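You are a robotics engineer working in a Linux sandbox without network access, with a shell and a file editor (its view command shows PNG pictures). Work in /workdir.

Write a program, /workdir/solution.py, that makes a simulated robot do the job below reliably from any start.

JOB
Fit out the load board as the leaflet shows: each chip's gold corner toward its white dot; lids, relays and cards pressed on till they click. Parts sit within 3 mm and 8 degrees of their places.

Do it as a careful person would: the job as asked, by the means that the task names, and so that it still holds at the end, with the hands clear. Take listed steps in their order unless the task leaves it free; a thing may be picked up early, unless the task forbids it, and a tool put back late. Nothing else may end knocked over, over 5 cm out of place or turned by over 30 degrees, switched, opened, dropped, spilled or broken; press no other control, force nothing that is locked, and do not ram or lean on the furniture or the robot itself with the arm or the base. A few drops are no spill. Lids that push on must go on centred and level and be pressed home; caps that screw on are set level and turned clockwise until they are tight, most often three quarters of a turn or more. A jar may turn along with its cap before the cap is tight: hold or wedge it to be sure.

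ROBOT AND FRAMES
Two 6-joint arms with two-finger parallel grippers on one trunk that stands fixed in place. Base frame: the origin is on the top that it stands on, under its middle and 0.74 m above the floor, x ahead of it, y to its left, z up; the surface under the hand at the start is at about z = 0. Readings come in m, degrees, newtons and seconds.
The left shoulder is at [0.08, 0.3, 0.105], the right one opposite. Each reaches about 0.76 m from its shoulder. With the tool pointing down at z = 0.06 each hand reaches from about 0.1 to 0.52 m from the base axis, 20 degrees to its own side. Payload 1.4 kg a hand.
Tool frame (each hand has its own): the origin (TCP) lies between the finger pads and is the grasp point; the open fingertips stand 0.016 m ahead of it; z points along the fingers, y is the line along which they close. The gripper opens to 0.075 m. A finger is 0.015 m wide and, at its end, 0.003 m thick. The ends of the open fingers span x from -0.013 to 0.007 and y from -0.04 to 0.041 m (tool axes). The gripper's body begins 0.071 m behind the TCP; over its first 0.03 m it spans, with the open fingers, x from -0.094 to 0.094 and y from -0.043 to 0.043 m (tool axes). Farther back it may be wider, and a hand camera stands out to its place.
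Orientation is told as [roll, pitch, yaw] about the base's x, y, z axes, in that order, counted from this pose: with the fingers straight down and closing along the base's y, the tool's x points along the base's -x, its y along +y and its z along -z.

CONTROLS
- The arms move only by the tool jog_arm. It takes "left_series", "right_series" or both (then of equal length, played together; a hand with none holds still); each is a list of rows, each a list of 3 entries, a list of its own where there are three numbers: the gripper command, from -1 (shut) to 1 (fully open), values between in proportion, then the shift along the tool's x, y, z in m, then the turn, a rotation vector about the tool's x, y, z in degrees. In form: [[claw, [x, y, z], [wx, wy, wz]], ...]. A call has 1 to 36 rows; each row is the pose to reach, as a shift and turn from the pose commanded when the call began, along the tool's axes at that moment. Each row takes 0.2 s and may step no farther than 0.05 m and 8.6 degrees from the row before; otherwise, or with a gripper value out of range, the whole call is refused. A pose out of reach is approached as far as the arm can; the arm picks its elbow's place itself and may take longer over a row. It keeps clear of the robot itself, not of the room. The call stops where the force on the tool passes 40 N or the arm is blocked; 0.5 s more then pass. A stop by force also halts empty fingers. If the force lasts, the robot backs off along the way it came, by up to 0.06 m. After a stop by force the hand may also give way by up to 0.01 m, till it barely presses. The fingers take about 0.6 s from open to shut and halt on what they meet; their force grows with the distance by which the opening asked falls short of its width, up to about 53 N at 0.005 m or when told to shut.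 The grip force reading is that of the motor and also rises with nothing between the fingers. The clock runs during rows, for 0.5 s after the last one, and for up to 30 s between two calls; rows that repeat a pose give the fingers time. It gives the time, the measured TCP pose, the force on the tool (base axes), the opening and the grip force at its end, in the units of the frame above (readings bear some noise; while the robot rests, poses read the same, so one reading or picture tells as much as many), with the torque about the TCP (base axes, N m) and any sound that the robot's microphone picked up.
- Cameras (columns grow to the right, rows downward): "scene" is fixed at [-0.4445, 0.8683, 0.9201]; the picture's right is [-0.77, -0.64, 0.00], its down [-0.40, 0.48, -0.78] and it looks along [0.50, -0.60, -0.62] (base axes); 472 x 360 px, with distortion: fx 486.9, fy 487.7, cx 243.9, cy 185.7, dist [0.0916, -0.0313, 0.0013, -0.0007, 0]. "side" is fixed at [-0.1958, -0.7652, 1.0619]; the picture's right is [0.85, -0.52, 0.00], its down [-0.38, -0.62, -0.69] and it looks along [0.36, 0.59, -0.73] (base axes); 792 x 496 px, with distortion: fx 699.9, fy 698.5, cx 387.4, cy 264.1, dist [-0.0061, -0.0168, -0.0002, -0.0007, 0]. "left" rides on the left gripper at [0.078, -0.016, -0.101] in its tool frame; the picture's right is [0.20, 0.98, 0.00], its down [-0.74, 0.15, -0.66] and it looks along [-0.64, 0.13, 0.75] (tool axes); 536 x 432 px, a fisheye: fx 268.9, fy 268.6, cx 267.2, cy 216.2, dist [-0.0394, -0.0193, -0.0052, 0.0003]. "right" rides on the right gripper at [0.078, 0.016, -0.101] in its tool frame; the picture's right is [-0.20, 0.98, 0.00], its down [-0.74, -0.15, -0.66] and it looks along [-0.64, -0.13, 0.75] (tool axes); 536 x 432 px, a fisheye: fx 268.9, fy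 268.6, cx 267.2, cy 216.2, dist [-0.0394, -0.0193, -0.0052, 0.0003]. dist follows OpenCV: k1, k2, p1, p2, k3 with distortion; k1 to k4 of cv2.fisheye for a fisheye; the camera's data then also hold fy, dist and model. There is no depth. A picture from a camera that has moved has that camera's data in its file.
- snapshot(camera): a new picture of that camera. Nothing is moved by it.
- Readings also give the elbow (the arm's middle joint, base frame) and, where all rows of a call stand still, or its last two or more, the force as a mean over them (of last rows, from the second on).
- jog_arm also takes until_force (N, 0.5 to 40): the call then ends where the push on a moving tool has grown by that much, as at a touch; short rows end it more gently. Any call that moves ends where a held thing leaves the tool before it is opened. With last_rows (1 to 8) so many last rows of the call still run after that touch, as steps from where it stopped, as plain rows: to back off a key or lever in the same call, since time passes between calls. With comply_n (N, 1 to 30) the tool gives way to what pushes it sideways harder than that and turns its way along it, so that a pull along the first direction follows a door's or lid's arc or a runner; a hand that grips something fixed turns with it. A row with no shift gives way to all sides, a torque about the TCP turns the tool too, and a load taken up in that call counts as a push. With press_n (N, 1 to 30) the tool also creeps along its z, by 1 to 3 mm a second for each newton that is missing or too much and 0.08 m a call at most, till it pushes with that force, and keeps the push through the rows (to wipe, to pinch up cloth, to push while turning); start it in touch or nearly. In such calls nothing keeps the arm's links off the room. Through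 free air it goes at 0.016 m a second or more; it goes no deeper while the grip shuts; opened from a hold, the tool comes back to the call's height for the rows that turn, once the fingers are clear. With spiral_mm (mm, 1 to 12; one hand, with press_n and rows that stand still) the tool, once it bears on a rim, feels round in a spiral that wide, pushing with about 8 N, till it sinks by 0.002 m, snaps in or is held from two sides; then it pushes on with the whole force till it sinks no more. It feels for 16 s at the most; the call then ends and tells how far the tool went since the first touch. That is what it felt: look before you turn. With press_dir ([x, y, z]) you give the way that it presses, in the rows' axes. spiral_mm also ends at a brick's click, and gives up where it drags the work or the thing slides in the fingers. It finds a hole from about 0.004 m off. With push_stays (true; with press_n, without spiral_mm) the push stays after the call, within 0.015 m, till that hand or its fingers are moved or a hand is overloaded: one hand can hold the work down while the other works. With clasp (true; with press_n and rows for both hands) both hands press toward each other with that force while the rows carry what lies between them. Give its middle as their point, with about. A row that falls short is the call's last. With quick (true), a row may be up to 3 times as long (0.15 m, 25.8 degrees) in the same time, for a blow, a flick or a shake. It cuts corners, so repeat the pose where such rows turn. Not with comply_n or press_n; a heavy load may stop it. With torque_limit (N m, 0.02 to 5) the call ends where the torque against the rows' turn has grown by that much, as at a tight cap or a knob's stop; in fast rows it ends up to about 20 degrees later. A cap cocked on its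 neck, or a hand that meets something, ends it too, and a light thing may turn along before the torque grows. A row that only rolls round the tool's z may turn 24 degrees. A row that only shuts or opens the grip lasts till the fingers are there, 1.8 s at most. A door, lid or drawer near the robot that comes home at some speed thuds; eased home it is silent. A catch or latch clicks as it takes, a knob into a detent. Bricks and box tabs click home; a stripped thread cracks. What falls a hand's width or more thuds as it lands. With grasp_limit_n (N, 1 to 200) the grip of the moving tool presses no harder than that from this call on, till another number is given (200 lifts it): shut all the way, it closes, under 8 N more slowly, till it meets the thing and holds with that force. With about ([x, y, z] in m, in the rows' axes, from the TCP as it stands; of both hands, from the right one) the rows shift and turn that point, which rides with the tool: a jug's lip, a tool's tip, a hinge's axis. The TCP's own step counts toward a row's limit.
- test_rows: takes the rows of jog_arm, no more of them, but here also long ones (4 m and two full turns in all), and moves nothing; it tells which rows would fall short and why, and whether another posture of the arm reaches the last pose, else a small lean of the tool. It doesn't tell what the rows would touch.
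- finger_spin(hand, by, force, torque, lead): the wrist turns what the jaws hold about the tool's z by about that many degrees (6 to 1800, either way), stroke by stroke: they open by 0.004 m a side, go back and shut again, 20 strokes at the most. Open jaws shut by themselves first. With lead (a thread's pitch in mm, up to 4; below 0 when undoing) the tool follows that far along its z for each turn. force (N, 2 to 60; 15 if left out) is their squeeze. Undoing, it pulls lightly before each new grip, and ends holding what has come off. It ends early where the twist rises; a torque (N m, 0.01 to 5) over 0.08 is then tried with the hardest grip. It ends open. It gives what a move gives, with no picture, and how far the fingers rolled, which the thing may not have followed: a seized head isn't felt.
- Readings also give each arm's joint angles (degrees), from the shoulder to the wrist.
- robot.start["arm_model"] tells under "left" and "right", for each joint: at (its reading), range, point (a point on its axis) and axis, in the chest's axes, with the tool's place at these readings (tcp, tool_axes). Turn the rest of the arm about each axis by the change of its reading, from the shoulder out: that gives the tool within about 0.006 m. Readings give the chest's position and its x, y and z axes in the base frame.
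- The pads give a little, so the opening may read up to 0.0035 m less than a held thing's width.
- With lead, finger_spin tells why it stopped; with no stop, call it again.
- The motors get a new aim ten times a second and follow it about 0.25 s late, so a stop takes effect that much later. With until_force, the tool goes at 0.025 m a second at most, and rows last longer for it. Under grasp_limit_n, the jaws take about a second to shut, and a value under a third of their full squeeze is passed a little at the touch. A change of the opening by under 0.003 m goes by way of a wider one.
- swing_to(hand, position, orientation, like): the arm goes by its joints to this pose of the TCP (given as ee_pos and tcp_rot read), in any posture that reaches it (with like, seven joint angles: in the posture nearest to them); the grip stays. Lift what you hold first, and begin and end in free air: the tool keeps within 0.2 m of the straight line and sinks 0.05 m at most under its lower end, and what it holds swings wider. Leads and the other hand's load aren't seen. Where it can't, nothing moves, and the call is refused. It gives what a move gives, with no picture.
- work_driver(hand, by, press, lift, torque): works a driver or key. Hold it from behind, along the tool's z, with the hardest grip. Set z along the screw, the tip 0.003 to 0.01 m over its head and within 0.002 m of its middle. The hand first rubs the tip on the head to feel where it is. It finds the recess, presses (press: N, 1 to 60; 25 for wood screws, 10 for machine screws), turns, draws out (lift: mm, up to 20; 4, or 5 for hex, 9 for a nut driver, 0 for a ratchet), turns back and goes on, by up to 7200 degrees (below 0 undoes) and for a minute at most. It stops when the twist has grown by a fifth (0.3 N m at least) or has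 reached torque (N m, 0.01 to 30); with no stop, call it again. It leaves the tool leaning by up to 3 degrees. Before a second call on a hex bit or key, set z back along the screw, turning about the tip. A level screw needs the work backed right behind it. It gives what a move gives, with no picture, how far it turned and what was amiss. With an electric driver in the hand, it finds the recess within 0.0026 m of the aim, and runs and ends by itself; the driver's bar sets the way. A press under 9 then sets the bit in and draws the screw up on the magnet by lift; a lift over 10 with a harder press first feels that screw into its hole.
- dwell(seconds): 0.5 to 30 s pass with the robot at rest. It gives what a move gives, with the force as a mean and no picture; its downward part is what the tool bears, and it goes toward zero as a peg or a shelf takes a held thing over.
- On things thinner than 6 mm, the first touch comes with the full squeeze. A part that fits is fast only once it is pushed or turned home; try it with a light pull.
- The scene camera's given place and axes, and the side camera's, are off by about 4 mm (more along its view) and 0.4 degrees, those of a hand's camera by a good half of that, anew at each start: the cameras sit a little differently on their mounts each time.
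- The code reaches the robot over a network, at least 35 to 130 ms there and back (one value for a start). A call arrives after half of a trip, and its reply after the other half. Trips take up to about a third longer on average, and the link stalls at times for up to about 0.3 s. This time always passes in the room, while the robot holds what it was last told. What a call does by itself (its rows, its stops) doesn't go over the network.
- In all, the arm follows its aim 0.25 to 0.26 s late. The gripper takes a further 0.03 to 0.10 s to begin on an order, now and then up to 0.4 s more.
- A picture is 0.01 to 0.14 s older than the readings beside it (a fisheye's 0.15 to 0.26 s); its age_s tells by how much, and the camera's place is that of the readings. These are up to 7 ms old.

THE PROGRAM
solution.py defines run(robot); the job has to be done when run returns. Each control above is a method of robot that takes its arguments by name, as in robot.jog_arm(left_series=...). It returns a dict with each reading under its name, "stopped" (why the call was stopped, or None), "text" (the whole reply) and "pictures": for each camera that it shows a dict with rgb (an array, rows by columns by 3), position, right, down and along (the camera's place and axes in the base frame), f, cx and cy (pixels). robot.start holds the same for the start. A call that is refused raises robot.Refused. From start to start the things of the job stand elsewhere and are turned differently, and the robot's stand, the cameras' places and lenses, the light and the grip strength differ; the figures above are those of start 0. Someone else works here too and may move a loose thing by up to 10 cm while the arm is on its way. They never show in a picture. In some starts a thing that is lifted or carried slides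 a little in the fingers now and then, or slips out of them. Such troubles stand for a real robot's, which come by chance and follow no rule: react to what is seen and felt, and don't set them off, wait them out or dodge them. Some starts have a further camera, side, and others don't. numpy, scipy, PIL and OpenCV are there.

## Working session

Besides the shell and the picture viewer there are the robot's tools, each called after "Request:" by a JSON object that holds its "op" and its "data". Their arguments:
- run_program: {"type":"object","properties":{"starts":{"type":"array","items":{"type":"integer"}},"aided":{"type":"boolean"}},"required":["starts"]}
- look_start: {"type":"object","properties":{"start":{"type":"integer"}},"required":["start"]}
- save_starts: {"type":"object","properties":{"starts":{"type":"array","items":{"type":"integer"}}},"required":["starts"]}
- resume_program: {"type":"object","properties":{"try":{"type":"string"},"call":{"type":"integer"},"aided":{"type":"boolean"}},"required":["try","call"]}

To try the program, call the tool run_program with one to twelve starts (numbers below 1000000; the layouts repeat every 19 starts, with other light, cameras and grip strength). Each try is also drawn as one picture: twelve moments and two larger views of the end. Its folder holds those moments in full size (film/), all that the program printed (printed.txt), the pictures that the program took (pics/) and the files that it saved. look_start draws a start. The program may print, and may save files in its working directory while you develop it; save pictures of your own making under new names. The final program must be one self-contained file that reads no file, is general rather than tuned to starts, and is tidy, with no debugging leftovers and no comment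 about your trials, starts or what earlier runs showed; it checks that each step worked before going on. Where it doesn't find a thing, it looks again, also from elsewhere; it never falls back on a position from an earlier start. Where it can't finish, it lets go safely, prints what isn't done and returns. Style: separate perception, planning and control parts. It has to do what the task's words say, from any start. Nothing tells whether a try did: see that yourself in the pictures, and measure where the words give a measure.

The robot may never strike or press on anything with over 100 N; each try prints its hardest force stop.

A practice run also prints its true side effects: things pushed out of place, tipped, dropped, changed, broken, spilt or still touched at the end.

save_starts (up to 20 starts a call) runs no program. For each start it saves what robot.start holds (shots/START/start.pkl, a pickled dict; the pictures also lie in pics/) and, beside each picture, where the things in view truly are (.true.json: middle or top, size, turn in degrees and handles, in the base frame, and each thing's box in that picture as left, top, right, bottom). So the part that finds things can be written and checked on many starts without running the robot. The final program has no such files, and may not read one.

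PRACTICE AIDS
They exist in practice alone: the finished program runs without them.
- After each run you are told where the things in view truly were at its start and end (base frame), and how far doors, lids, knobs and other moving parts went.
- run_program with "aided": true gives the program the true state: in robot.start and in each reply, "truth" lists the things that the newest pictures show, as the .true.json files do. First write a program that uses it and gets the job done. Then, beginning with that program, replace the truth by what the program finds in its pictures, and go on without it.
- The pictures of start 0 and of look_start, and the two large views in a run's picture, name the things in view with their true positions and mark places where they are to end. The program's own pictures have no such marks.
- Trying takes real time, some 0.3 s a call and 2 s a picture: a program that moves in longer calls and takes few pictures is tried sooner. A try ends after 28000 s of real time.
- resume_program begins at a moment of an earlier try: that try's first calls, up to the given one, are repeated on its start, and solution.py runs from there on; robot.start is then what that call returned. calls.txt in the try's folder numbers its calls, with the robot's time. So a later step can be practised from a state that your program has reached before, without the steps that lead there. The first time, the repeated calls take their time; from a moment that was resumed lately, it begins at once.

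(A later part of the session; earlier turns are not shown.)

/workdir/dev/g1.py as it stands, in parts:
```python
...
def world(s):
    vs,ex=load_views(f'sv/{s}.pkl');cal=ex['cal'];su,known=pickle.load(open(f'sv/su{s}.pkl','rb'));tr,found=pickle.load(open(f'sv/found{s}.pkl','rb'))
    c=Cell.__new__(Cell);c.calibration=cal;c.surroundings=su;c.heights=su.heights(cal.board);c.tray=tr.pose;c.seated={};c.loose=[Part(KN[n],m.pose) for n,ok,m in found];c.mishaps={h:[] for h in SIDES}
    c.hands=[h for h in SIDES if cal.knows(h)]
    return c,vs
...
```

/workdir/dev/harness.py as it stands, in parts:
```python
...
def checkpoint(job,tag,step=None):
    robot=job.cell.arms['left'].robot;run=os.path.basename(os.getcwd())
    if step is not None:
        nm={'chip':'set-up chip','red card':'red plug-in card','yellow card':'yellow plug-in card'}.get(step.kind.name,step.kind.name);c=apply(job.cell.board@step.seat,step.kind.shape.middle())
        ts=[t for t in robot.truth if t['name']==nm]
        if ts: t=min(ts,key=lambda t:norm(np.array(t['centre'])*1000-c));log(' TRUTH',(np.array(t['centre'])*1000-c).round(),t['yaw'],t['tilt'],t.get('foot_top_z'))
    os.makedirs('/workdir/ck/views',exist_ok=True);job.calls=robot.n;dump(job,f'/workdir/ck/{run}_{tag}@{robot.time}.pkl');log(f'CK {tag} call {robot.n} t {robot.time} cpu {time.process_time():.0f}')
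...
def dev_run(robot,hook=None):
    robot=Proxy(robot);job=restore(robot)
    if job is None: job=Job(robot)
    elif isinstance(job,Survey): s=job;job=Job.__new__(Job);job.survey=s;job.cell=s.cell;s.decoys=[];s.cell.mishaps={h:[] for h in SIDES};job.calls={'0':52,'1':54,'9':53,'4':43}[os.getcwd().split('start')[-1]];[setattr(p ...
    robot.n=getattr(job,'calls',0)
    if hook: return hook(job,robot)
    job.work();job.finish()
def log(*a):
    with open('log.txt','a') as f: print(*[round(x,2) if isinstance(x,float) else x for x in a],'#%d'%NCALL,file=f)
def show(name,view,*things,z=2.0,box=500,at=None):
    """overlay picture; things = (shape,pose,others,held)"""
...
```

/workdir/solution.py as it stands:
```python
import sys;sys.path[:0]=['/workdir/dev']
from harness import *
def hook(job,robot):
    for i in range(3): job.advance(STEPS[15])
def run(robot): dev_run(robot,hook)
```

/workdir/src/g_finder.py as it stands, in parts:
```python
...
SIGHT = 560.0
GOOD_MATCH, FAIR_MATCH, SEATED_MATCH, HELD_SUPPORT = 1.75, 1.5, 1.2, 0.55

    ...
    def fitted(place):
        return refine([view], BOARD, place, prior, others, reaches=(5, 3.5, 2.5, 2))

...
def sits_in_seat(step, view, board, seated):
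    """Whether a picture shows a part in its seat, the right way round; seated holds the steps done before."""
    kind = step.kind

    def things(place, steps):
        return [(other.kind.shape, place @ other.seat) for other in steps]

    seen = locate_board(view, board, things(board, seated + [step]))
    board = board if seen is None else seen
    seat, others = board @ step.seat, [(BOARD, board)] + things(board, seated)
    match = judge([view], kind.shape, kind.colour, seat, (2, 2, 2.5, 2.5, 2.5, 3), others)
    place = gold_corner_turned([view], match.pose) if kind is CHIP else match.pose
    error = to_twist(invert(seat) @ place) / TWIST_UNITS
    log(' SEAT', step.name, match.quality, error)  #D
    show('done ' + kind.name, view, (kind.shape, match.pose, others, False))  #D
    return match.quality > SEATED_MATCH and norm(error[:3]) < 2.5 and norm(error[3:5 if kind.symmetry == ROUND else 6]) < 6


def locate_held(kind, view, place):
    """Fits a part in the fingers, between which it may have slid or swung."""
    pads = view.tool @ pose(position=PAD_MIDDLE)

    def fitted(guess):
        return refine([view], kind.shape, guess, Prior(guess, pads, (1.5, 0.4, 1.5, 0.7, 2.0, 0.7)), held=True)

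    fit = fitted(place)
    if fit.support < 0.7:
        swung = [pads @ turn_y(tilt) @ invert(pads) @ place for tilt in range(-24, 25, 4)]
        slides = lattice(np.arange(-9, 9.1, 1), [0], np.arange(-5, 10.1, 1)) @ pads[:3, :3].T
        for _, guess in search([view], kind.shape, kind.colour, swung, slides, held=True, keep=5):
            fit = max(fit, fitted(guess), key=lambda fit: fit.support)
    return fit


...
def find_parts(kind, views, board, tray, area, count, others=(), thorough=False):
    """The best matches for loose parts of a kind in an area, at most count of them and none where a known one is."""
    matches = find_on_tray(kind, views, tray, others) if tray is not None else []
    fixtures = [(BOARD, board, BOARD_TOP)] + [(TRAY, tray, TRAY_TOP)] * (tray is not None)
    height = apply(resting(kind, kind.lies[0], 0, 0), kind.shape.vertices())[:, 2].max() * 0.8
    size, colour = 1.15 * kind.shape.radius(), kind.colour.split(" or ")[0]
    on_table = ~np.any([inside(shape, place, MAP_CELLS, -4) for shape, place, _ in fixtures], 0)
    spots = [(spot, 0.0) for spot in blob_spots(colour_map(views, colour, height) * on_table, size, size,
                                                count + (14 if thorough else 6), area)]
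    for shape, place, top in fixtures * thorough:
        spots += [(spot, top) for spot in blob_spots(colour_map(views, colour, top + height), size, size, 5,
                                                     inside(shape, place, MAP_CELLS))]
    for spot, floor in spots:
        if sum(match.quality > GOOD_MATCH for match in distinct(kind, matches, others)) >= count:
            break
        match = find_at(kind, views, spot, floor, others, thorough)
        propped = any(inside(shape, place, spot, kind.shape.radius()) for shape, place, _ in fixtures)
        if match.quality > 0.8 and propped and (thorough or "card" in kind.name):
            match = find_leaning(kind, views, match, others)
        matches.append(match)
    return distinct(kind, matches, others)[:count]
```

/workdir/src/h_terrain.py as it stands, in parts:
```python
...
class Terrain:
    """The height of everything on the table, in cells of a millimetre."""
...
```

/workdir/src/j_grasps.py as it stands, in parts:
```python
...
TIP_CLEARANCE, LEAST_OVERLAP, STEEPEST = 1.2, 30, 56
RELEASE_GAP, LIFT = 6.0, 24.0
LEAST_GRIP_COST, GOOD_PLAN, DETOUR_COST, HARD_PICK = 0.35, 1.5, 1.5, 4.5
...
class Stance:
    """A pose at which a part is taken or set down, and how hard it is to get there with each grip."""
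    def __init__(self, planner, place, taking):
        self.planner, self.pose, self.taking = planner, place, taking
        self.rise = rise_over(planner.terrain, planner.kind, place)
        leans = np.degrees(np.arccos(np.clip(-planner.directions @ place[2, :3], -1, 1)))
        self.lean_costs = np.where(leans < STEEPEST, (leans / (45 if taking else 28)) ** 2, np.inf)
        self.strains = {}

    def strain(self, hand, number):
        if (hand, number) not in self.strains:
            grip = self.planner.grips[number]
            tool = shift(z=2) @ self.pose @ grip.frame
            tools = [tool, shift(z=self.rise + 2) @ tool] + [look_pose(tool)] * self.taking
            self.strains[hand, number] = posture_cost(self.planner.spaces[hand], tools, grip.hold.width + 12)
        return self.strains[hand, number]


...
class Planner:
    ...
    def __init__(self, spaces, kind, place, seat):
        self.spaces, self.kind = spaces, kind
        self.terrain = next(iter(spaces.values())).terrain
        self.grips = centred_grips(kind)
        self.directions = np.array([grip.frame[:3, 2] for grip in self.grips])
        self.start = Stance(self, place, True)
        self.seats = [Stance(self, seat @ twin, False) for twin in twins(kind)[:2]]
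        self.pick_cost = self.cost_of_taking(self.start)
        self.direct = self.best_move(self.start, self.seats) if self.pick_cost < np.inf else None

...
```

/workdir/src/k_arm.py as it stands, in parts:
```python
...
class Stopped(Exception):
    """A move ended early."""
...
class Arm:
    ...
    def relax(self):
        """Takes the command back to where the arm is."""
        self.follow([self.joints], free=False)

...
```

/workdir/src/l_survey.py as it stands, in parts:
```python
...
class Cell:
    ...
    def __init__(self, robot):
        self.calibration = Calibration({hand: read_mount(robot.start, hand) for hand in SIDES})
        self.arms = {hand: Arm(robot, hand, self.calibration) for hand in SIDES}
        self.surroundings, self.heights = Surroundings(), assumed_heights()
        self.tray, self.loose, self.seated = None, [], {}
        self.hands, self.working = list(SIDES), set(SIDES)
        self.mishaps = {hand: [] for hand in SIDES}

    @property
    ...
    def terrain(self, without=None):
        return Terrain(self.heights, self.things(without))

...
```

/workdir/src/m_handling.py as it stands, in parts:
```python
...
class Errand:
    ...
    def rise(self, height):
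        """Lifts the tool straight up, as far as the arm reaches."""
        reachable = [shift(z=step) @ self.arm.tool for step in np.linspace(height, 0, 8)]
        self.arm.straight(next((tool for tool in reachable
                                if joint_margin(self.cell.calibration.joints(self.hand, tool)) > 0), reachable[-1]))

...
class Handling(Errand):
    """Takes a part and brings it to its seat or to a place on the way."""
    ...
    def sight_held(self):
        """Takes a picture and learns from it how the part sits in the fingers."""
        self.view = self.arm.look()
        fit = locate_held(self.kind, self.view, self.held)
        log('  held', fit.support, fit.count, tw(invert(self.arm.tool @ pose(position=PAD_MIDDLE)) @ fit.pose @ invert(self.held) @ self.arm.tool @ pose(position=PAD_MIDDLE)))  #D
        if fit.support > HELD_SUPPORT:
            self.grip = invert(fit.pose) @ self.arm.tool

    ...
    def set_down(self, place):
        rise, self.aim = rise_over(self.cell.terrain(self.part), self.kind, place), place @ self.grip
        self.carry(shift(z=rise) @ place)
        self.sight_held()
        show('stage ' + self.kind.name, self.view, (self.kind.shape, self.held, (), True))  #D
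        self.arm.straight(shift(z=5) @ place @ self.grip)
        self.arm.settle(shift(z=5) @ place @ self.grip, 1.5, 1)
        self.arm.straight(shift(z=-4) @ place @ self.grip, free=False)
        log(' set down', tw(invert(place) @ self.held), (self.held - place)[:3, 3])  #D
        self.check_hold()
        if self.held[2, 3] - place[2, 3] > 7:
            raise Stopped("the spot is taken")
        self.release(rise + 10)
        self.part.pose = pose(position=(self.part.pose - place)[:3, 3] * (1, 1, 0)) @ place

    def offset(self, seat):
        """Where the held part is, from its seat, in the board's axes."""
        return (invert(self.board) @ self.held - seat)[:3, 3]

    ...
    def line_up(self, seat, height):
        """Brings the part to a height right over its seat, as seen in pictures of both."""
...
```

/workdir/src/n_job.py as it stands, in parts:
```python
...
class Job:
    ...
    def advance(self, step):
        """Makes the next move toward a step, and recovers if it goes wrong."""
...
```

```bash
cd /workdir; python - <<'E'
p='src/j_grasps.py';s=open(p).read()
s=s.replace('''        self.strains = {}

    def strain''','''        self.strains = {}

    def for_seating(self):
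        """Adds a cost for grips with which the camera looks straight down the part, whose foot it then cannot see."""
        frames = np.array([self.pose @ grip.frame for grip in self.planner.grips])
        aslant = abs(np.degrees(np.arctan2(frames[:, 2, 0], -frames[:, 2, 2])) - CAMERA_ANGLE)
        self.lean_costs += (np.maximum(0, 15 - aslant) / 4) ** 2
        return self

    def strain''').replace("Stance(self, seat @ twin, False) for","Stance(self, seat @ twin, False).for_seating() for")
s=s.replace("RELEASE_GAP, LIFT = 6.0, 24.0","RELEASE_GAP, LIFT, CAMERA_ANGLE = 6.0, 24.0, 36.0")
open(p,'w').write(s)

p='src/g_finder.py';s=open(p).read()
s=s.replace('''    if fit.support < 0.7:
        swung''','''    if fit.support < 0.66:
        swung''').replace('''            fit = max(fit, fitted(guess), key=lambda fit: fit.support)
    return fit
''','''            fit = max(fit, fitted(guess), key=lambda fit: (fit.support - 0.45) * fit.count ** 0.7)
    return fit
''').replace("SEATED_MATCH, HELD_SUPPORT = 1.75, 1.5, 1.2, 0.55","HELD_SUPPORT = 1.75, 1.5, 0.55").replace("match.quality > SEATED_MATCH","match.quality > GOOD_MATCH")
open(p,'w').write(s)

p='src/l_survey.py';s=open(p).read()
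s=s.replace('''        self.mishaps = {hand: [] for hand in SIDES}
''','''        self.mishaps, self.felt = {hand: [] for hand in SIDES}, []
''').replace("return Terrain(self.heights, self.things(without))","return Terrain(self.heights, self.things(without) + self.felt)")
open(p,'w').write(s)
p='src/m_handling.py';s=open(p).read()
s=s.replace('''            raise Stopped("the spot is taken")''','''            self.cell.felt.append((self.kind.shape, place))
            raise Stopped("the spot is taken")''')
open(p,'w').write(s)
p='dev/harness.py';s=open(p).read()
s=s.replace("s.decoys=[];","s.decoys=[];s.cell.felt=[];")
open(p,'w').write(s)
p='dev/g1.py';s=open(p).read()
s=s.replace("c.seated={};","c.seated={};c.felt=[];")
open(p,'w').write(s)
open('solution.py','w').write('''import sys;sys.path[:0]=['/workdir/dev']
from harness import *
orig=Handling.enter
def enter(self,seat,entry):
    for i in range(4):
        t=self.arm.reply['time'];r=orig(self,seat,entry);log('ENTER',r,self.arm.reply['time']-t)
        if i==3: return r
        self.sight_held();show('in card',self.view,(self.kind.shape,self.held,(),True),z=3)
        self.arm.relax();self.rise(entry+5-self.offset(seat)[2]);self.line_up(seat,entry+2.5)
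Handling.enter=enter
def hook(job,robot):
    for st in STEPS[14:]:
        for i in range(3):
            if st.name not in job.cell.seated: job.advance(st)
        checkpoint(job,'x',st)
def run(robot): dev_run(robot,hook)
''')
E
```

```text
(no output)
```

Request:
{"op": "resume_program", "data": {"try": "014_start1", "call": 54, "aided": true}}

```text
start 1: the program ran to its end; ended at 591 s after 270 calls; force stops 0; side effects: none; picture: runs/024_start1/film.png
truly, at the start (base frame, m): contact block middle [0.285, 0.311, 0.009], turned 99.0 degrees; chip nest middle [0.142, 0.125, 0.007], turned -151.0 degrees; set-up chip middle [0.297, -0.258, 0.025], turned -90.0 degrees; heat sink middle [0.392, -0.121, 0.014], turned -3.0 degrees; contact block middle [0.187, 0.321, 0.009], turned 45.0 degrees; chip nest middle [0.39, 0.371, 0.007], turned 82.0 degrees; set-up chip middle [0.297, -0.306, 0.025], turned 0.0 degrees; heat sink middle [0.161, -0.345, 0.014], turned 141.0 degrees; socket lid middle [0.412, 0.022, 0.005], turned -71.0 degrees; socket lid middle [0.305, 0.207, 0.005], turned 162.0 degrees; orange relay middle [0.538, -0.315, 0.015], turned 60.0 degrees; white relay middle [0.181, -0.27, 0.015], turned -87.0 degrees; orange relay middle [0.089, -0.112, 0.015], turned -18.0 degrees; orange relay middle [0.262, -0.403, 0.015], turned 134.0 degrees; red plug-in card middle [0.352, -0.412, 0.004], turned -17.0 degrees; yellow plug-in card middle [0.149, -0.114, 0.004], turned 75.0 degrees
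truly, at the end (base frame, m): contact block middle [0.285, 0.311, 0.009], turned 99.0 degrees; chip nest middle [0.142, 0.125, 0.007], turned -151.0 degrees; set-up chip middle [0.297, -0.258, 0.025], turned -90.0 degrees; heat sink middle [0.392, -0.121, 0.014], turned -3.0 degrees; contact block middle [0.187, 0.321, 0.009], turned 45.0 degrees; chip nest middle [0.39, 0.371, 0.007], turned 82.0 degrees; set-up chip middle [0.297, -0.306, 0.025], turned 0.0 degrees; heat sink middle [0.161, -0.345, 0.014], turned 141.0 degrees; socket lid middle [0.412, 0.022, 0.005], turned -71.0 degrees; socket lid middle [0.305, 0.207, 0.005], turned 162.0 degrees; orange relay middle [0.538, -0.315, 0.015], turned 60.0 degrees; white relay middle [0.181, -0.27, 0.015], turned -87.0 degrees; orange relay middle [0.089, -0.112, 0.015], turned -18.0 degrees; orange relay middle [0.262, -0.403, 0.015], turned 134.0 degrees; red plug-in card middle [0.289, 0.1, 0.019], turned -90.0 degrees; yellow plug-in card middle [0.29, -0.133, 0.04], turned -91.0 degrees
```

```bash
cd /workdir; grep -v -E '^  board' runs/024_start1/log.txt | cut -c1-130 | head -150
```

```text
restored 014_start1_survey@117.5.pkl 0.5 #0
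red card in J1 at [ 353. -411.    5.] right 0.7 ('stage [172. -43.   1.]', 0, 0, 56, 72) #0
 inspect 2.66 [ 0.61  1.22  0.08  0.91 -0.08 -0.57] #57
 down [ 0.37  0.38 -0.23  0.05  0.18  0.07] #60
 closed 54.7 [ 0.14  0.66 -0.24  0.05  0.18 -0.13] #61
  held 0.92 298 [ 0.14 -0.05 -0.22  0.21  0.93  0.19] #64
 set down [ 0.25  1.64  0.48 -0.08 -0.2  -0.11] [-0.25  0.26  1.69] #67
red card in J1 at [172. -20.   4.] left 6.2 ('final', 30, 52, 56, 72) #70
 inspect 2.35 [ 0.84  0.16  1.02 -1.15  0.51 -0.05] #74
 down [ 0.62  0.23 -0.29  0.    0.16  0.12] #76
 closed 54.6 [ 0.68  0.7  -0.23 -0.15  0.17  0.19] #77
  held 0.73 151 [ 0.97 -0.04 -2.1   0.42 -0.33 -0.52] #80
  now [-0.52  0.33 12.43] 0.22 #81
  now [-0.56  0.36 11.49] 0.63 #82
  now [ 1.08 -0.01 12.59] 0.35 #83
  held 0.82 149 [ 1.98 -0.05 -2.53  0.05  0.39 -0.  ] #84
  now [ 1.    0.08 14.7 ] 0.48 #85
  now [ 0.64 -0.52 14.83] 0.41 #86
  now [ 0.36 -0.47 14.65] 0.57 #87
  held 0.87 149 [ 1.16 -0.   -1.58 -0.   -0.01  0.05] #88
  now [ 1.08  0.73 16.59] 0.44 #89
  now [ 0.93  0.27 16.55] 0.69 #90
  now [ 0.68 -0.13 16.44] 0.66 #91
  in [-3.67 -7.44  5.22] 10.0 [2.8, 0.3, 1.8] #92
ENTER True 2.0 #92
  held 0.71 150 [ 0.45 -0.1  -0.66  0.18 -1.03  0.2 ] #93
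  held 0.81 158 [ 0.19 -0.1  -0.53  0.06 -0.91  0.23] #96
  now [-1.94 -4.74 17.02] 1.81 #97
  now [-0.68 -2.86 17.07] 1.74 #98
  now [-0.02 -2.6  17.04] 1.45 #99
  held 0.84 161 [ 0.27  0.07 -0.49 -0.15 -0.63 -0.04] #100
  now [ 0.41 -2.79 18.84] 1.41 #101
  now [ 0.48 -3.95 18.92] 1.8 #102
  now [-0.25 -2.88 18.87] 1.71 #103
  held 0.86 159 [ 0.1   0.07 -0.1  -0.14  0.23 -0.01] #104
  now [-0.71 -3.84 18.8 ] 1.68 #105
  now [-0.73 -2.43 18.77] 1.78 #106
  now [-0.94 -4.12 18.57] 1.83 #107
  held 0.84 160 [ 0.03  0.01 -0.02 -0.06  0.02 -0.05] #108
  now [-2.1  -4.35 14.  ] 1.64 #109
  now [-1.25 -3.74 15.07] 1.08 #110
  now [-1.21 -3.3  15.42] 0.95 #111
  in [-0.13 -3.68  7.54] 10.0 [-0.3, -2.5, 3.2] #112
  pushed [ 0.35 -2.67  5.73] [0.2, -1.7, 6.9] #113
ENTER True 2.9 #113
  held 0.77 172 [-0.16 -0.24 -0.12  0.32 -1.49  0.07] #114
  held 0.8 157 [ 0.1  -0.05  0.41  0.03  2.08  0.08] #117
  now [-0.44 -3.29 15.37] 1.8 #118
  now [-0.03 -2.84 16.36] 1.69 #119
  now [-0.3  -1.98 18.12] 1.34 #120
  held 0.85 151 [ 0.29  0.07 -0.07 -0.14  1.19 -0.08] #121
  now [-0.19 -3.46 18.85] 1.69 #122
  now [ 0.17 -1.51 18.76] 1.49 #123
  now [-0.1  -3.44 18.62] 1.83 #124
  held 0.85 153 [ 0.19  0.12 -0.25 -0.2   0.08 -0.11] #125
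  now [ 0.25 -3.13 19.43] 1.92 #126
  now [-0.29 -3.86 19.11] 1.75 #127
  now [ 0.35 -2.44 19.34] 2.01 #128
  held 0.85 153 [ 0.02  0.03 -0.02 -0.07  0.01 -0.1 ] #129
  now [-1.47 -3.92 19.15] 2.04 #130
  now [-1.48 -4.94 17.54] 2.3 #131
  now [-1.42 -4.24 18.  ] 2.03 #132
  in [-2.36 -5.    7.81] 10.0 [-0.6, -2.8, 2.2] #133
  pushed [-1.73 -4.16  6.  ] [0.3, -1.5, 6.0] #134
ENTER True 3.1 #134
  held 0.76 163 [-0.27 -0.03 -0.35  0.13 -2.49  0.04] #135
  held 0.97 88 [-0.88 -0.    8.41  0.01 23.22 -0.  ] #138
  now [-0.96  0.24 11.68] 0.34 #139
  now [-0.42  1.23 11.38] 0.21 #140
  now [-0.65 -0.76 11.61] 0.18 #141
  held 0.91 88 [-0.17  0.   -0.13 -0.03 -0.17  0.06] #142
  in [-0.39  0.53  1.13] 10.0 [-0.9, 0.3, 1.5] #143
ENTER True 1.8 #143
  home [-1.15  0.28 -1.84] [1.3, -0.2, 3.3] #144
   press [289.87  94.14  63.36] [1.8, -1.3, 6.0] False #145
   press [290.29  94.85  62.2 ] [0.0, -0.6, 8.6] False #146
  released [-0.02  2.77 -5.23] False #149
 top press left 0.0 #150
   press [290.06  84.53  68.18] [0.1, -0.9, 0.8] False #156
   press [293.02  86.38  61.22] [0.8, -0.2, 1.1] False #157
   press [293.38  86.87  57.06] [1.0, 0.1, 3.8] False #158
   press [293.52  87.4   56.68] [-0.9, -0.1, 8.9] False #159
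   press [293.63  87.6   56.19] [-1.9, 0.8, 11.2] False #160
   press [293.62  87.61  55.89] [0.8, 0.2, 15.5] False #161
   press [293.84  87.93  55.51] [0.3, -1.0, 19.4] False #162
 top press left 0.0 #164
   press [289.58  84.56  69.54] [-0.3, -0.1, 1.1] False #172
   press [290.52  85.71  60.8 ] [0.2, 0.5, 1.3] False #173
   press [292.2   86.87  57.39] [-0.4, 0.2, 3.6] False #174
   press [292.64  87.22  56.91] [0.5, 0.0, 8.1] False #175
   press [292.62  87.12  56.52] [-1.9, 1.5, 11.1] False #176
   press [293.15  87.53  56.05] [-1.3, -0.8, 14.7] False #177
   press [293.31  87.68  55.65] [-0.1, -0.8, 18.3] False #178
 SEAT red card in J1 0.97 [-0.26 -2.89  1.57 -4.49  0.06 -1.23] #181
 SEAT red card in J1 0.84 [-0.79  0.46 -1.15  1.95 -0.65 -0.72] #187
 SEAT red card in J1 1.02 [-1.37  1.27 -1.13  5.15 -0.1  -0.2 ] #187
TROUBLE Lost('the red card does not sit in its seat') #187
 find red card [] #190
 find red card [(np.float64(1.95), [289.0, 90.0, 3.0], np.float64(-0.15))] #198
NO PLAN [array([289.25,  89.57,   3.4 ])] #198
 find red card [(np.float64(1.61), [291.0, 99.0, 21.0], np.float64(-0.54))] #227
 find red card [(np.float64(1.61), [291.0, 99.0, 21.0], np.float64(-0.54))] #227
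 TRUTH [ -2.  16. -19.] -90.0 42 [-0.002, 0.041] #227
CK x call 227 t 392.6 cpu 91 #227
yellow card in J2 at [ 151. -114.    4.] left 1.0 ('stage [412.  77.   1.]', 7, 7, 56, 72) #227
 inspect 2.56 [ 0.8   0.19  0.46 -1.36  0.08 -0.26] #232
 down [-0.09  0.34  1.06 -0.03 -0.02  0.23] #235
 closed 55.1 [-0.12  0.24  1.06 -0.01 -0.01  0.33] #236
  held 0.77 222 [-0.16 -0.14 -0.09  0.33 -1.63 -0.18] #239
 set down [-0.29  0.09  0.63 -0.11  0.07 -0.01] [0.29 0.61 0.17] #241
yellow card in J2 at [412. 101.   4.] left 5.1 ('final', 37, 45, 56, 72) #244
 inspect 2.46 [ 1.25 -2.   -0.85 -0.36 -0.1   0.8 ] #247
 down [ 0.58  0.24 -0.37  0.11 -0.04  0.22] #249
 closed 54.8 [ 0.71 -0.71  0.2   0.46  0.23  0.55] #250
  held 0.85 266 [ 1.89  0.13 -0.91 -0.6  -0.55 -0.05] #254
  now [-1.11  1.4  11.13] 0.45 #255
  now [ 2.   -0.7  13.42] 0.5 #256
  now [ 1.18 -0.07 12.31] 0.4 #257
  held 0.82 265 [ 0.14 -0.2  -0.16  0.27  2.22  0.12] #258
  now [0.3  0.45 8.13] 0.58 #259
  now [0.54 0.53 8.52] 0.61 #260
  now [-0.04  0.34  8.92] 0.61 #261
  held 0.79 266 [ 0.27  0.   -0.43 -0.17 -1.77  0.03] #262
  now [-0.68  0.97 12.17] 0.21 #263
  now [-0.07  0.42 13.65] 0.15 #264
  in [-0.29 -0.71  7.49] 10.0 [0.9, 0.6, 4.1] #265
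  pushed [-0.27 -0.    5.67] [-0.7, 0.6, 5.8] #266
ENTER True 3.0 #266
  held 0.78 266 [-0.29  0.06  0.41 -0.32 -0.34 -0.1 ] #267
  held 0.77 266 [-0.15  0.05  0.22 -0.16 -0.27 -0.16] #270
  now [ 1.5  -0.17 15.9 ] 0.42 #271
  now [-1.84  0.6  10.57] 0.33 #272
  now [ 0.26  0.31 12.  ] 0.18 #273
  held 0.74 249 [ 0.35 -0.09 -0.56 -0.15 -1.07 -0.28] #274
  now [-0.11  0.44 12.29] 0.19 #275
  in [ 2.15 -4.78 10.16] 10.0 [1.1, -0.3, 3.3] #276
  pushed [ 2.16 -4.07  9.03] [-0.3, -0.5, 6.9] #277
  spiral [ 2.44 -6.89 10.83] [2.5, -1.7, 1.9] #279
ENTER False 20.3 #279
  held 0.77 249 [ 0.33 -0.11 -0.44  0.05 -0.09 -0.01] #280
  held 0.78 249 [-0.02 -0.01  0.03  0.04  0.13  0.1 ] #283
  now [-1.94  2.    9.97] 0.49 #284
  now [-0.41 -0.39 12.36] 0.32 #285
  now [ 0.58  1.29 11.11] 0.36 #286
  held 0.81 266 [-0.45  0.1   0.61 -0.12  0.81 -0.06] #287
  now [ 0.16  0.33 10.52] 0.31 #288
  held 0.8 248 [ 0.24 -0.08 -0.37  0.02 -0.34 -0.09] #289
  in [-0.31 -1.56  8.78] 10.0 [1.4, -1.4, 5.8] #290
  pushed [ 0.21 -0.75  6.8 ] [2.5, -2.1, 8.4] #291
  spiral [-0.7  -2.06  5.54] [0.3, -1.6, -0.1] #293
```

```bash
cd /workdir; wc -l src/*.py; cat solution.py; ls runs | tail -8
```

```text
   209 src/a_geometry.py
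    74 src/b_robot.py
   211 src/c_kit.py
   169 src/d_view.py
   132 src/e_calibration.py
   103 src/f_search.py
   298 src/g_finder.py
   127 src/h_terrain.py
   143 src/i_motion.py
   229 src/j_grasps.py
   103 src/j_touches.py
   159 src/k_arm.py
   252 src/l_survey.py
   278 src/m_handling.py
   140 src/n_job.py
  2627 total
import sys;sys.path[:0]=['/workdir/dev']
from harness import *
orig=Handling.enter
def enter(self,seat,entry):
    for i in range(4):
        t=self.arm.reply['time'];r=orig(self,seat,entry);log('ENTER',r,self.arm.reply['time']-t)
        if i==3: return r
        self.sight_held();show('in card',self.view,(self.kind.shape,self.held,(),True),z=3)
        self.arm.relax();self.rise(entry+5-self.offset(seat)[2]);self.line_up(seat,entry+2.5)
Handling.enter=enter
def hook(job,robot):
    for st in STEPS[14:]:
        for i in range(3):
            if st.name not in job.cell.seated: job.advance(st)
        checkpoint(job,'x',st)
def run(robot): dev_run(robot,hook)
017_start9
018_start9
019_start3
020_start0
021_start1
022_start1
023_start1
024_start1
```

```bash
cd /workdir; cat src/m_handling.py
```

```text
from l_survey import *


# ======================================================================================================================
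# Control: taking a part, setting it down and seating it
# ======================================================================================================================

DOWN = np.array([0.0, 0.0, -1.0])
CLICK = "heard: snap"
PRESS_STEP, PRESS_STEPS = 4.0, 7


class Lost(Exception):
    """A part is not where it was thought to be."""


def press_till_click(arm, point, steps):
    """Pushes down at a point, harder and harder, till a catch is heard to take; tells whether it was."""
    for _ in range(steps):
        if CLICK in arm.sounds:
            break
        arm.push(point, PRESS_STEP * DOWN)
        log('   press', arm.tool[:3, 3], arm.reply[arm.hand + '_wrist_force'], CLICK in arm.sounds)  #D
    return CLICK in arm.sounds


class Errand:
    """Work of one hand on one part."""

    def __init__(self, cell, part, hand):
        self.cell, self.part, self.kind, self.hand, self.arm = cell, part, part.kind, hand, cell.arms[hand]
        self.view, self.aim = None, self.arm.tool

    @property
    def dropped(self):
        return False

    def travel(self, tool):
        self.cell.travel(self.hand, self.cell.calibration.joints(self.hand, tool))

    def rise(self, height):
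        """Lifts the tool straight up, as far as the arm reaches."""
        reachable = [shift(z=step) @ self.arm.tool for step in np.linspace(height, 0, 8)]
        self.arm.straight(next((tool for tool in reachable
                                if joint_margin(self.cell.calibration.joints(self.hand, tool)) > 0), reachable[-1]))

    def give_up(self):
        self.arm.relax()
        self.rise(np.clip(70 - self.arm.tool[2, 3], 10, 40))

    def inspect(self, tool, opening):
        """Looks at the part from close by; tells whether it lies about as it was thought to."""
        self.arm.set_opening(opening)
        self.travel(tool)
        self.view, before = self.arm.look(), self.part.pose
        match = look_closely(self.kind, self.view, before, self.cell.things(self.part))
        log(' inspect', match.quality, tw(invert(before) @ match.pose) if match.pose is not None else '')  #D
        show('inspect ' + self.kind.name, self.view, (self.kind.shape, before if match.pose is None else match.pose, self.cell.things(self.part), False))  #D
        if match.quality < FAIR_MATCH:
            raise Lost(f"the {self.kind.name} is not where it was seen")
        self.part.pose = match.pose
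        return norm(match.pose[:3, 3] - before[:3, 3]) < 8 and angle_between(match.pose, before) < 6


class Touching(Errand):
    """Presses on a part or drags it with the fingertips."""

    def __init__(self, cell, part, touch):
        super().__init__(cell, part, touch.hand)
        self.touch = touch

    def drag(self):
        before, way, self.aim = self.part.middle, self.touch.way, self.touch.tool
        self.part.detours += 1
        if not self.inspect(shift(z=LIFT + 10) @ self.touch.tool, self.touch.opening):
            return
        tool = pose(position=self.part.middle - before) @ self.touch.tool
        self.arm.straight(shift(z=8) @ tool, shift(z=2) @ tool)
        self.arm.settle(shift(z=2) @ tool, 1.2)
        self.arm.straight(shift(z=-11) @ tool, free=False)
        start = self.arm.tool
        log(' touched', tw(invert(tool) @ start), self.arm.reply[self.hand + '_wrist_force'])  #D
        self.arm.follow([self.cell.calibration.joints(self.hand, pose(position=share * way + 11 * DOWN) @ tool)
                         for share in np.linspace(0.05, 1.1, int(norm(way) / 6))], free=False)
        self.part.pose = pose(position=(self.arm.tool - start)[:3, 3] * (1, 1, 0)) @ self.part.pose
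        log(' dragged', (self.arm.tool - start)[:3, 3], way)  #D
        self.arm.relax()
        self.rise(LIFT + 10)

    def press(self):
        """Presses a part home; tells whether it clicked."""
        tool = self.touch.tool
        self.arm.set_opening(self.touch.opening)
        self.travel(shift(z=LIFT) @ tool)
        self.view = self.arm.look()
        board = locate_board(self.view, self.cell.board, self.cell.things()[1:])
        tool = (self.cell.board if board is None else board) @ invert(self.cell.board) @ tool
        self.arm.straight(shift(z=10) @ tool)
        self.arm.settle(shift(z=10) @ tool, 0.8)
        self.arm.sounds = ""
        self.arm.straight(shift(z=-3) @ tool, free=False)
        clicked = press_till_click(self.arm, apply(self.arm.tool, (0, 0, TIP_INNER[2])), PRESS_STEPS)
        self.arm.relax()
        self.rise(LIFT + 10)
        return clicked


class Handling(Errand):
    """Takes a part and brings it to its seat or to a place on the way."""

    def __init__(self, cell, part, move):
        super().__init__(cell, part, move.hand)
        self.move, self.grip, self.width = move, move.grip.frame, move.grip.hold.width
        self.board, self.origin, self.gripping = cell.board, part.pose, False

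    @property
    def held(self):
        """The part's pose while it is in the hand."""
        return self.arm.tool @ invert(self.grip)

    @property
    def holding(self):
        return self.gripping and self.arm.opening > self.width - 5

    @property
    def dropped(self):
        return self.gripping and not self.holding

    def check_hold(self):
        self.part.pose = self.held
        if not self.holding:
            raise Lost(f"the {self.kind.name} slipped out of the fingers")

    def carry(self, place):
        """Takes the part through free air to a pose."""
        load = apply(invert(self.grip), self.kind.shape.outline())
        self.cell.travel(self.hand, self.cell.calibration.joints(self.hand, place @ self.grip), load, self.part)
        self.check_hold()

    def approach(self):
        self.aim = self.part.pose @ self.move.skew @ self.grip
        return self.inspect(look_pose(self.aim), self.move.opening)

    def take(self):
        place = self.part.pose @ self.move.skew
        self.origin = place
        tool, rise = place @ self.grip, rise_over(self.cell.terrain(self.part), self.kind, place)
        self.arm.straight(shift(z=14) @ tool, shift(z=1) @ tool)
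        self.arm.settle(tool, 0.8)
        log(' down', tw(invert(tool) @ self.arm.tool))  #D
        if norm(self.arm.tool[:3, 3] - tool[:3, 3]) > 3.5:
            raise Stopped("the fingers met something")
        self.arm.set_opening(0)
        log(' closed', self.arm.opening, tw(invert(tool) @ self.arm.tool))  #D
        if not -4.5 < self.arm.opening - self.width < 2.5 + angle_between(self.move.skew, np.eye(4)) / 3:
            raise Stopped("the fingers missed the part")
        slide = to_twist(invert(tool) @ self.arm.tool) * (1, 0, 1, 0, 1, 0)
        self.grip, self.gripping = self.grip @ from_twist(slide), True
        self.rise(rise + 6)
        self.check_hold()

    def sight_held(self):
        """Takes a picture and learns from it how the part sits in the fingers."""
        self.view = self.arm.look()
        fit = locate_held(self.kind, self.view, self.held)
        log('  held', fit.support, fit.count, tw(invert(self.arm.tool @ pose(position=PAD_MIDDLE)) @ fit.pose @ invert(self.held) @ self.arm.tool @ pose(position=PAD_MIDDLE)))  #D
        if fit.support > HELD_SUPPORT:
            self.grip = invert(fit.pose) @ self.arm.tool

    def release(self, rise):
        self.arm.relax()
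        self.part.pose, self.gripping = self.held, False
        self.arm.set_opening(self.arm.opening + RELEASE_GAP + 1)
        self.rise(rise)

    def set_down(self, place):
        rise, self.aim = rise_over(self.cell.terrain(self.part), self.kind, place), place @ self.grip
        self.carry(shift(z=rise) @ place)
        self.sight_held()
        show('stage ' + self.kind.name, self.view, (self.kind.shape, self.held, (), True))  #D
        self.arm.straight(shift(z=5) @ place @ self.grip)
        self.arm.settle(shift(z=5) @ place @ self.grip, 1.5, 1)
        self.arm.straight(shift(z=-4) @ place @ self.grip, free=False)
        log(' set down', tw(invert(place) @ self.held), (self.held - place)[:3, 3])  #D
        self.check_hold()
        if self.held[2, 3] - place[2, 3] > 7:
            self.cell.felt.append((self.kind.shape, place))
            raise Stopped("the spot is taken")
        self.release(rise + 10)
        self.part.pose = pose(position=(self.part.pose - place)[:3, 3] * (1, 1, 0)) @ place

    def offset(self, seat):
        """Where the held part is, from its seat, in the board's axes."""
        return (invert(self.board) @ self.held - seat)[:3, 3]

    def over(self, seat, height):
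        """The tool's pose with the part at a height over its seat."""
        return self.board @ shift(z=height) @ seat @ self.grip

    def line_up(self, seat, height):
        """Brings the part to a height right over its seat, as seen in pictures of both."""
        for looks in range(1, 5):
            self.sight_held()
            others = self.cell.seated_things(self.board) + [(self.kind.shape, self.held)]
            board = locate_board(self.view, self.board, others)
            log('  board', None if board is None else tw(invert(self.board) @ board))  #D
            self.board = self.board if board is None else board
            show('seat ' + self.kind.name, self.view, (self.kind.shape, self.held, (), True), (BOARD, self.board, others, False), z=1.6)  #D
            tool = self.over(seat, height)
            space = self.cell.spaces(self.part)[self.hand]
            if placing_cost(space, self.kind, self.move.grip._replace(frame=self.grip), self.cell.board @ seat) == np.inf:
                raise Stopped("the part has turned in the fingers")
            before = norm(self.offset(seat)[:2])
            for _ in range(3):
                if norm(self.offset(seat)[:2]) > 0.45 or angle_between(self.arm.tool, tool) > 1 or self.offset(seat)[2] > height + 2:
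                    self.arm.straight(shift(z=4) @ tool, tool)
                    log('  now', self.offset(seat), angle_between(self.arm.tool, tool))  #D
            self.check_hold()
            if looks > 1 and before < 1.5:
                break

    def enter(self, seat, entry):
        """Lowers the part past its seat's rim or pins, feeling for the way in if need be; tells whether it is in."""
        inside_below = entry - min(3.5, entry / 2)
        self.arm.straight(self.over(seat, max(-2, entry - 9)), step=3, free=False)
        log('  in', self.offset(seat), entry, self.arm.reply[self.hand + '_wrist_force'])  #D
        if self.offset(seat)[2] > inside_below:
            self.arm.push(self.held[:3, 3], PRESS_STEP * DOWN)
            log('  pushed', self.offset(seat), self.arm.reply[self.hand + '_wrist_force'])  #D
        if self.offset(seat)[2] > inside_below:
            self.arm.feel_round(DOWN, 5, 3)
            log('  spiral', self.offset(seat), self.arm.reply[self.hand + '_wrist_force'])  #D
        self.check_hold()
        return self.offset(seat)[2] < inside_below

    def seat(self, step):
        """Puts the part in its seat and lets go; tells whether it clicked."""
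        seat, self.aim = invert(self.cell.board) @ self.move.goal, self.move.goal @ self.grip
        entry = self.kind.entry - step.seat[2, 3]
        self.carry(self.board @ shift(z=entry + 12) @ seat)
        for attempt in range(3):
            self.line_up(seat, entry + 2.5)
            self.arm.sounds = ""
            if self.enter(seat, entry):
                break
            self.arm.straight(self.over(seat, entry + 8))
        else:
            raise Stopped("the part does not go in")
        self.arm.straight(self.over(seat, -3), step=6, free=False)
        log('  home', self.offset(seat), self.arm.reply[self.hand + '_wrist_force'])  #D
        if self.kind.clicks:
            press_till_click(self.arm, self.held[:3, 3], PRESS_STEPS if lean_of(self.arm.tool) < 25 else 2)
        for _ in range(0 if self.kind.clicks else 3):
            if self.offset(seat)[2] > 1.2:
                self.arm.push(self.held[:3, 3], PRESS_STEP * DOWN)
                log('  pushed', self.offset(seat), self.arm.reply[self.hand + '_wrist_force'])  #D
        self.check_hold()
        if self.offset(seat)[2] > (entry - 3 if self.kind.clicks else 3):
            raise Stopped("the part does not go home")
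        self.release(entry + 24)
        log('  released', (invert(self.board) @ self.part.pose - seat)[:3, 3], CLICK in self.arm.sounds)  #D
        self.part.pose = self.cell.board @ seat
        return CLICK in self.arm.sounds

    def give_up(self):
        """Leaves the part in a safe place and takes the hand away."""
        if self.gripping:
            self.part.pose = self.held
        if not self.holding:
            if self.arm.opening > 3:
                self.arm.set_opening(max(self.move.opening, self.arm.opening))
            super().give_up()
            return
        self.arm.relax()
        self.rise(max(0, rise_over(self.cell.terrain(self.part), self.kind, self.held)))
        place = refuge(self.cell.spaces(self.part)[self.hand], self.kind, self.move.grip._replace(frame=self.grip),
                       self.cell.free_spots(self.part))
        self.set_down(self.origin if place is None else place)
```

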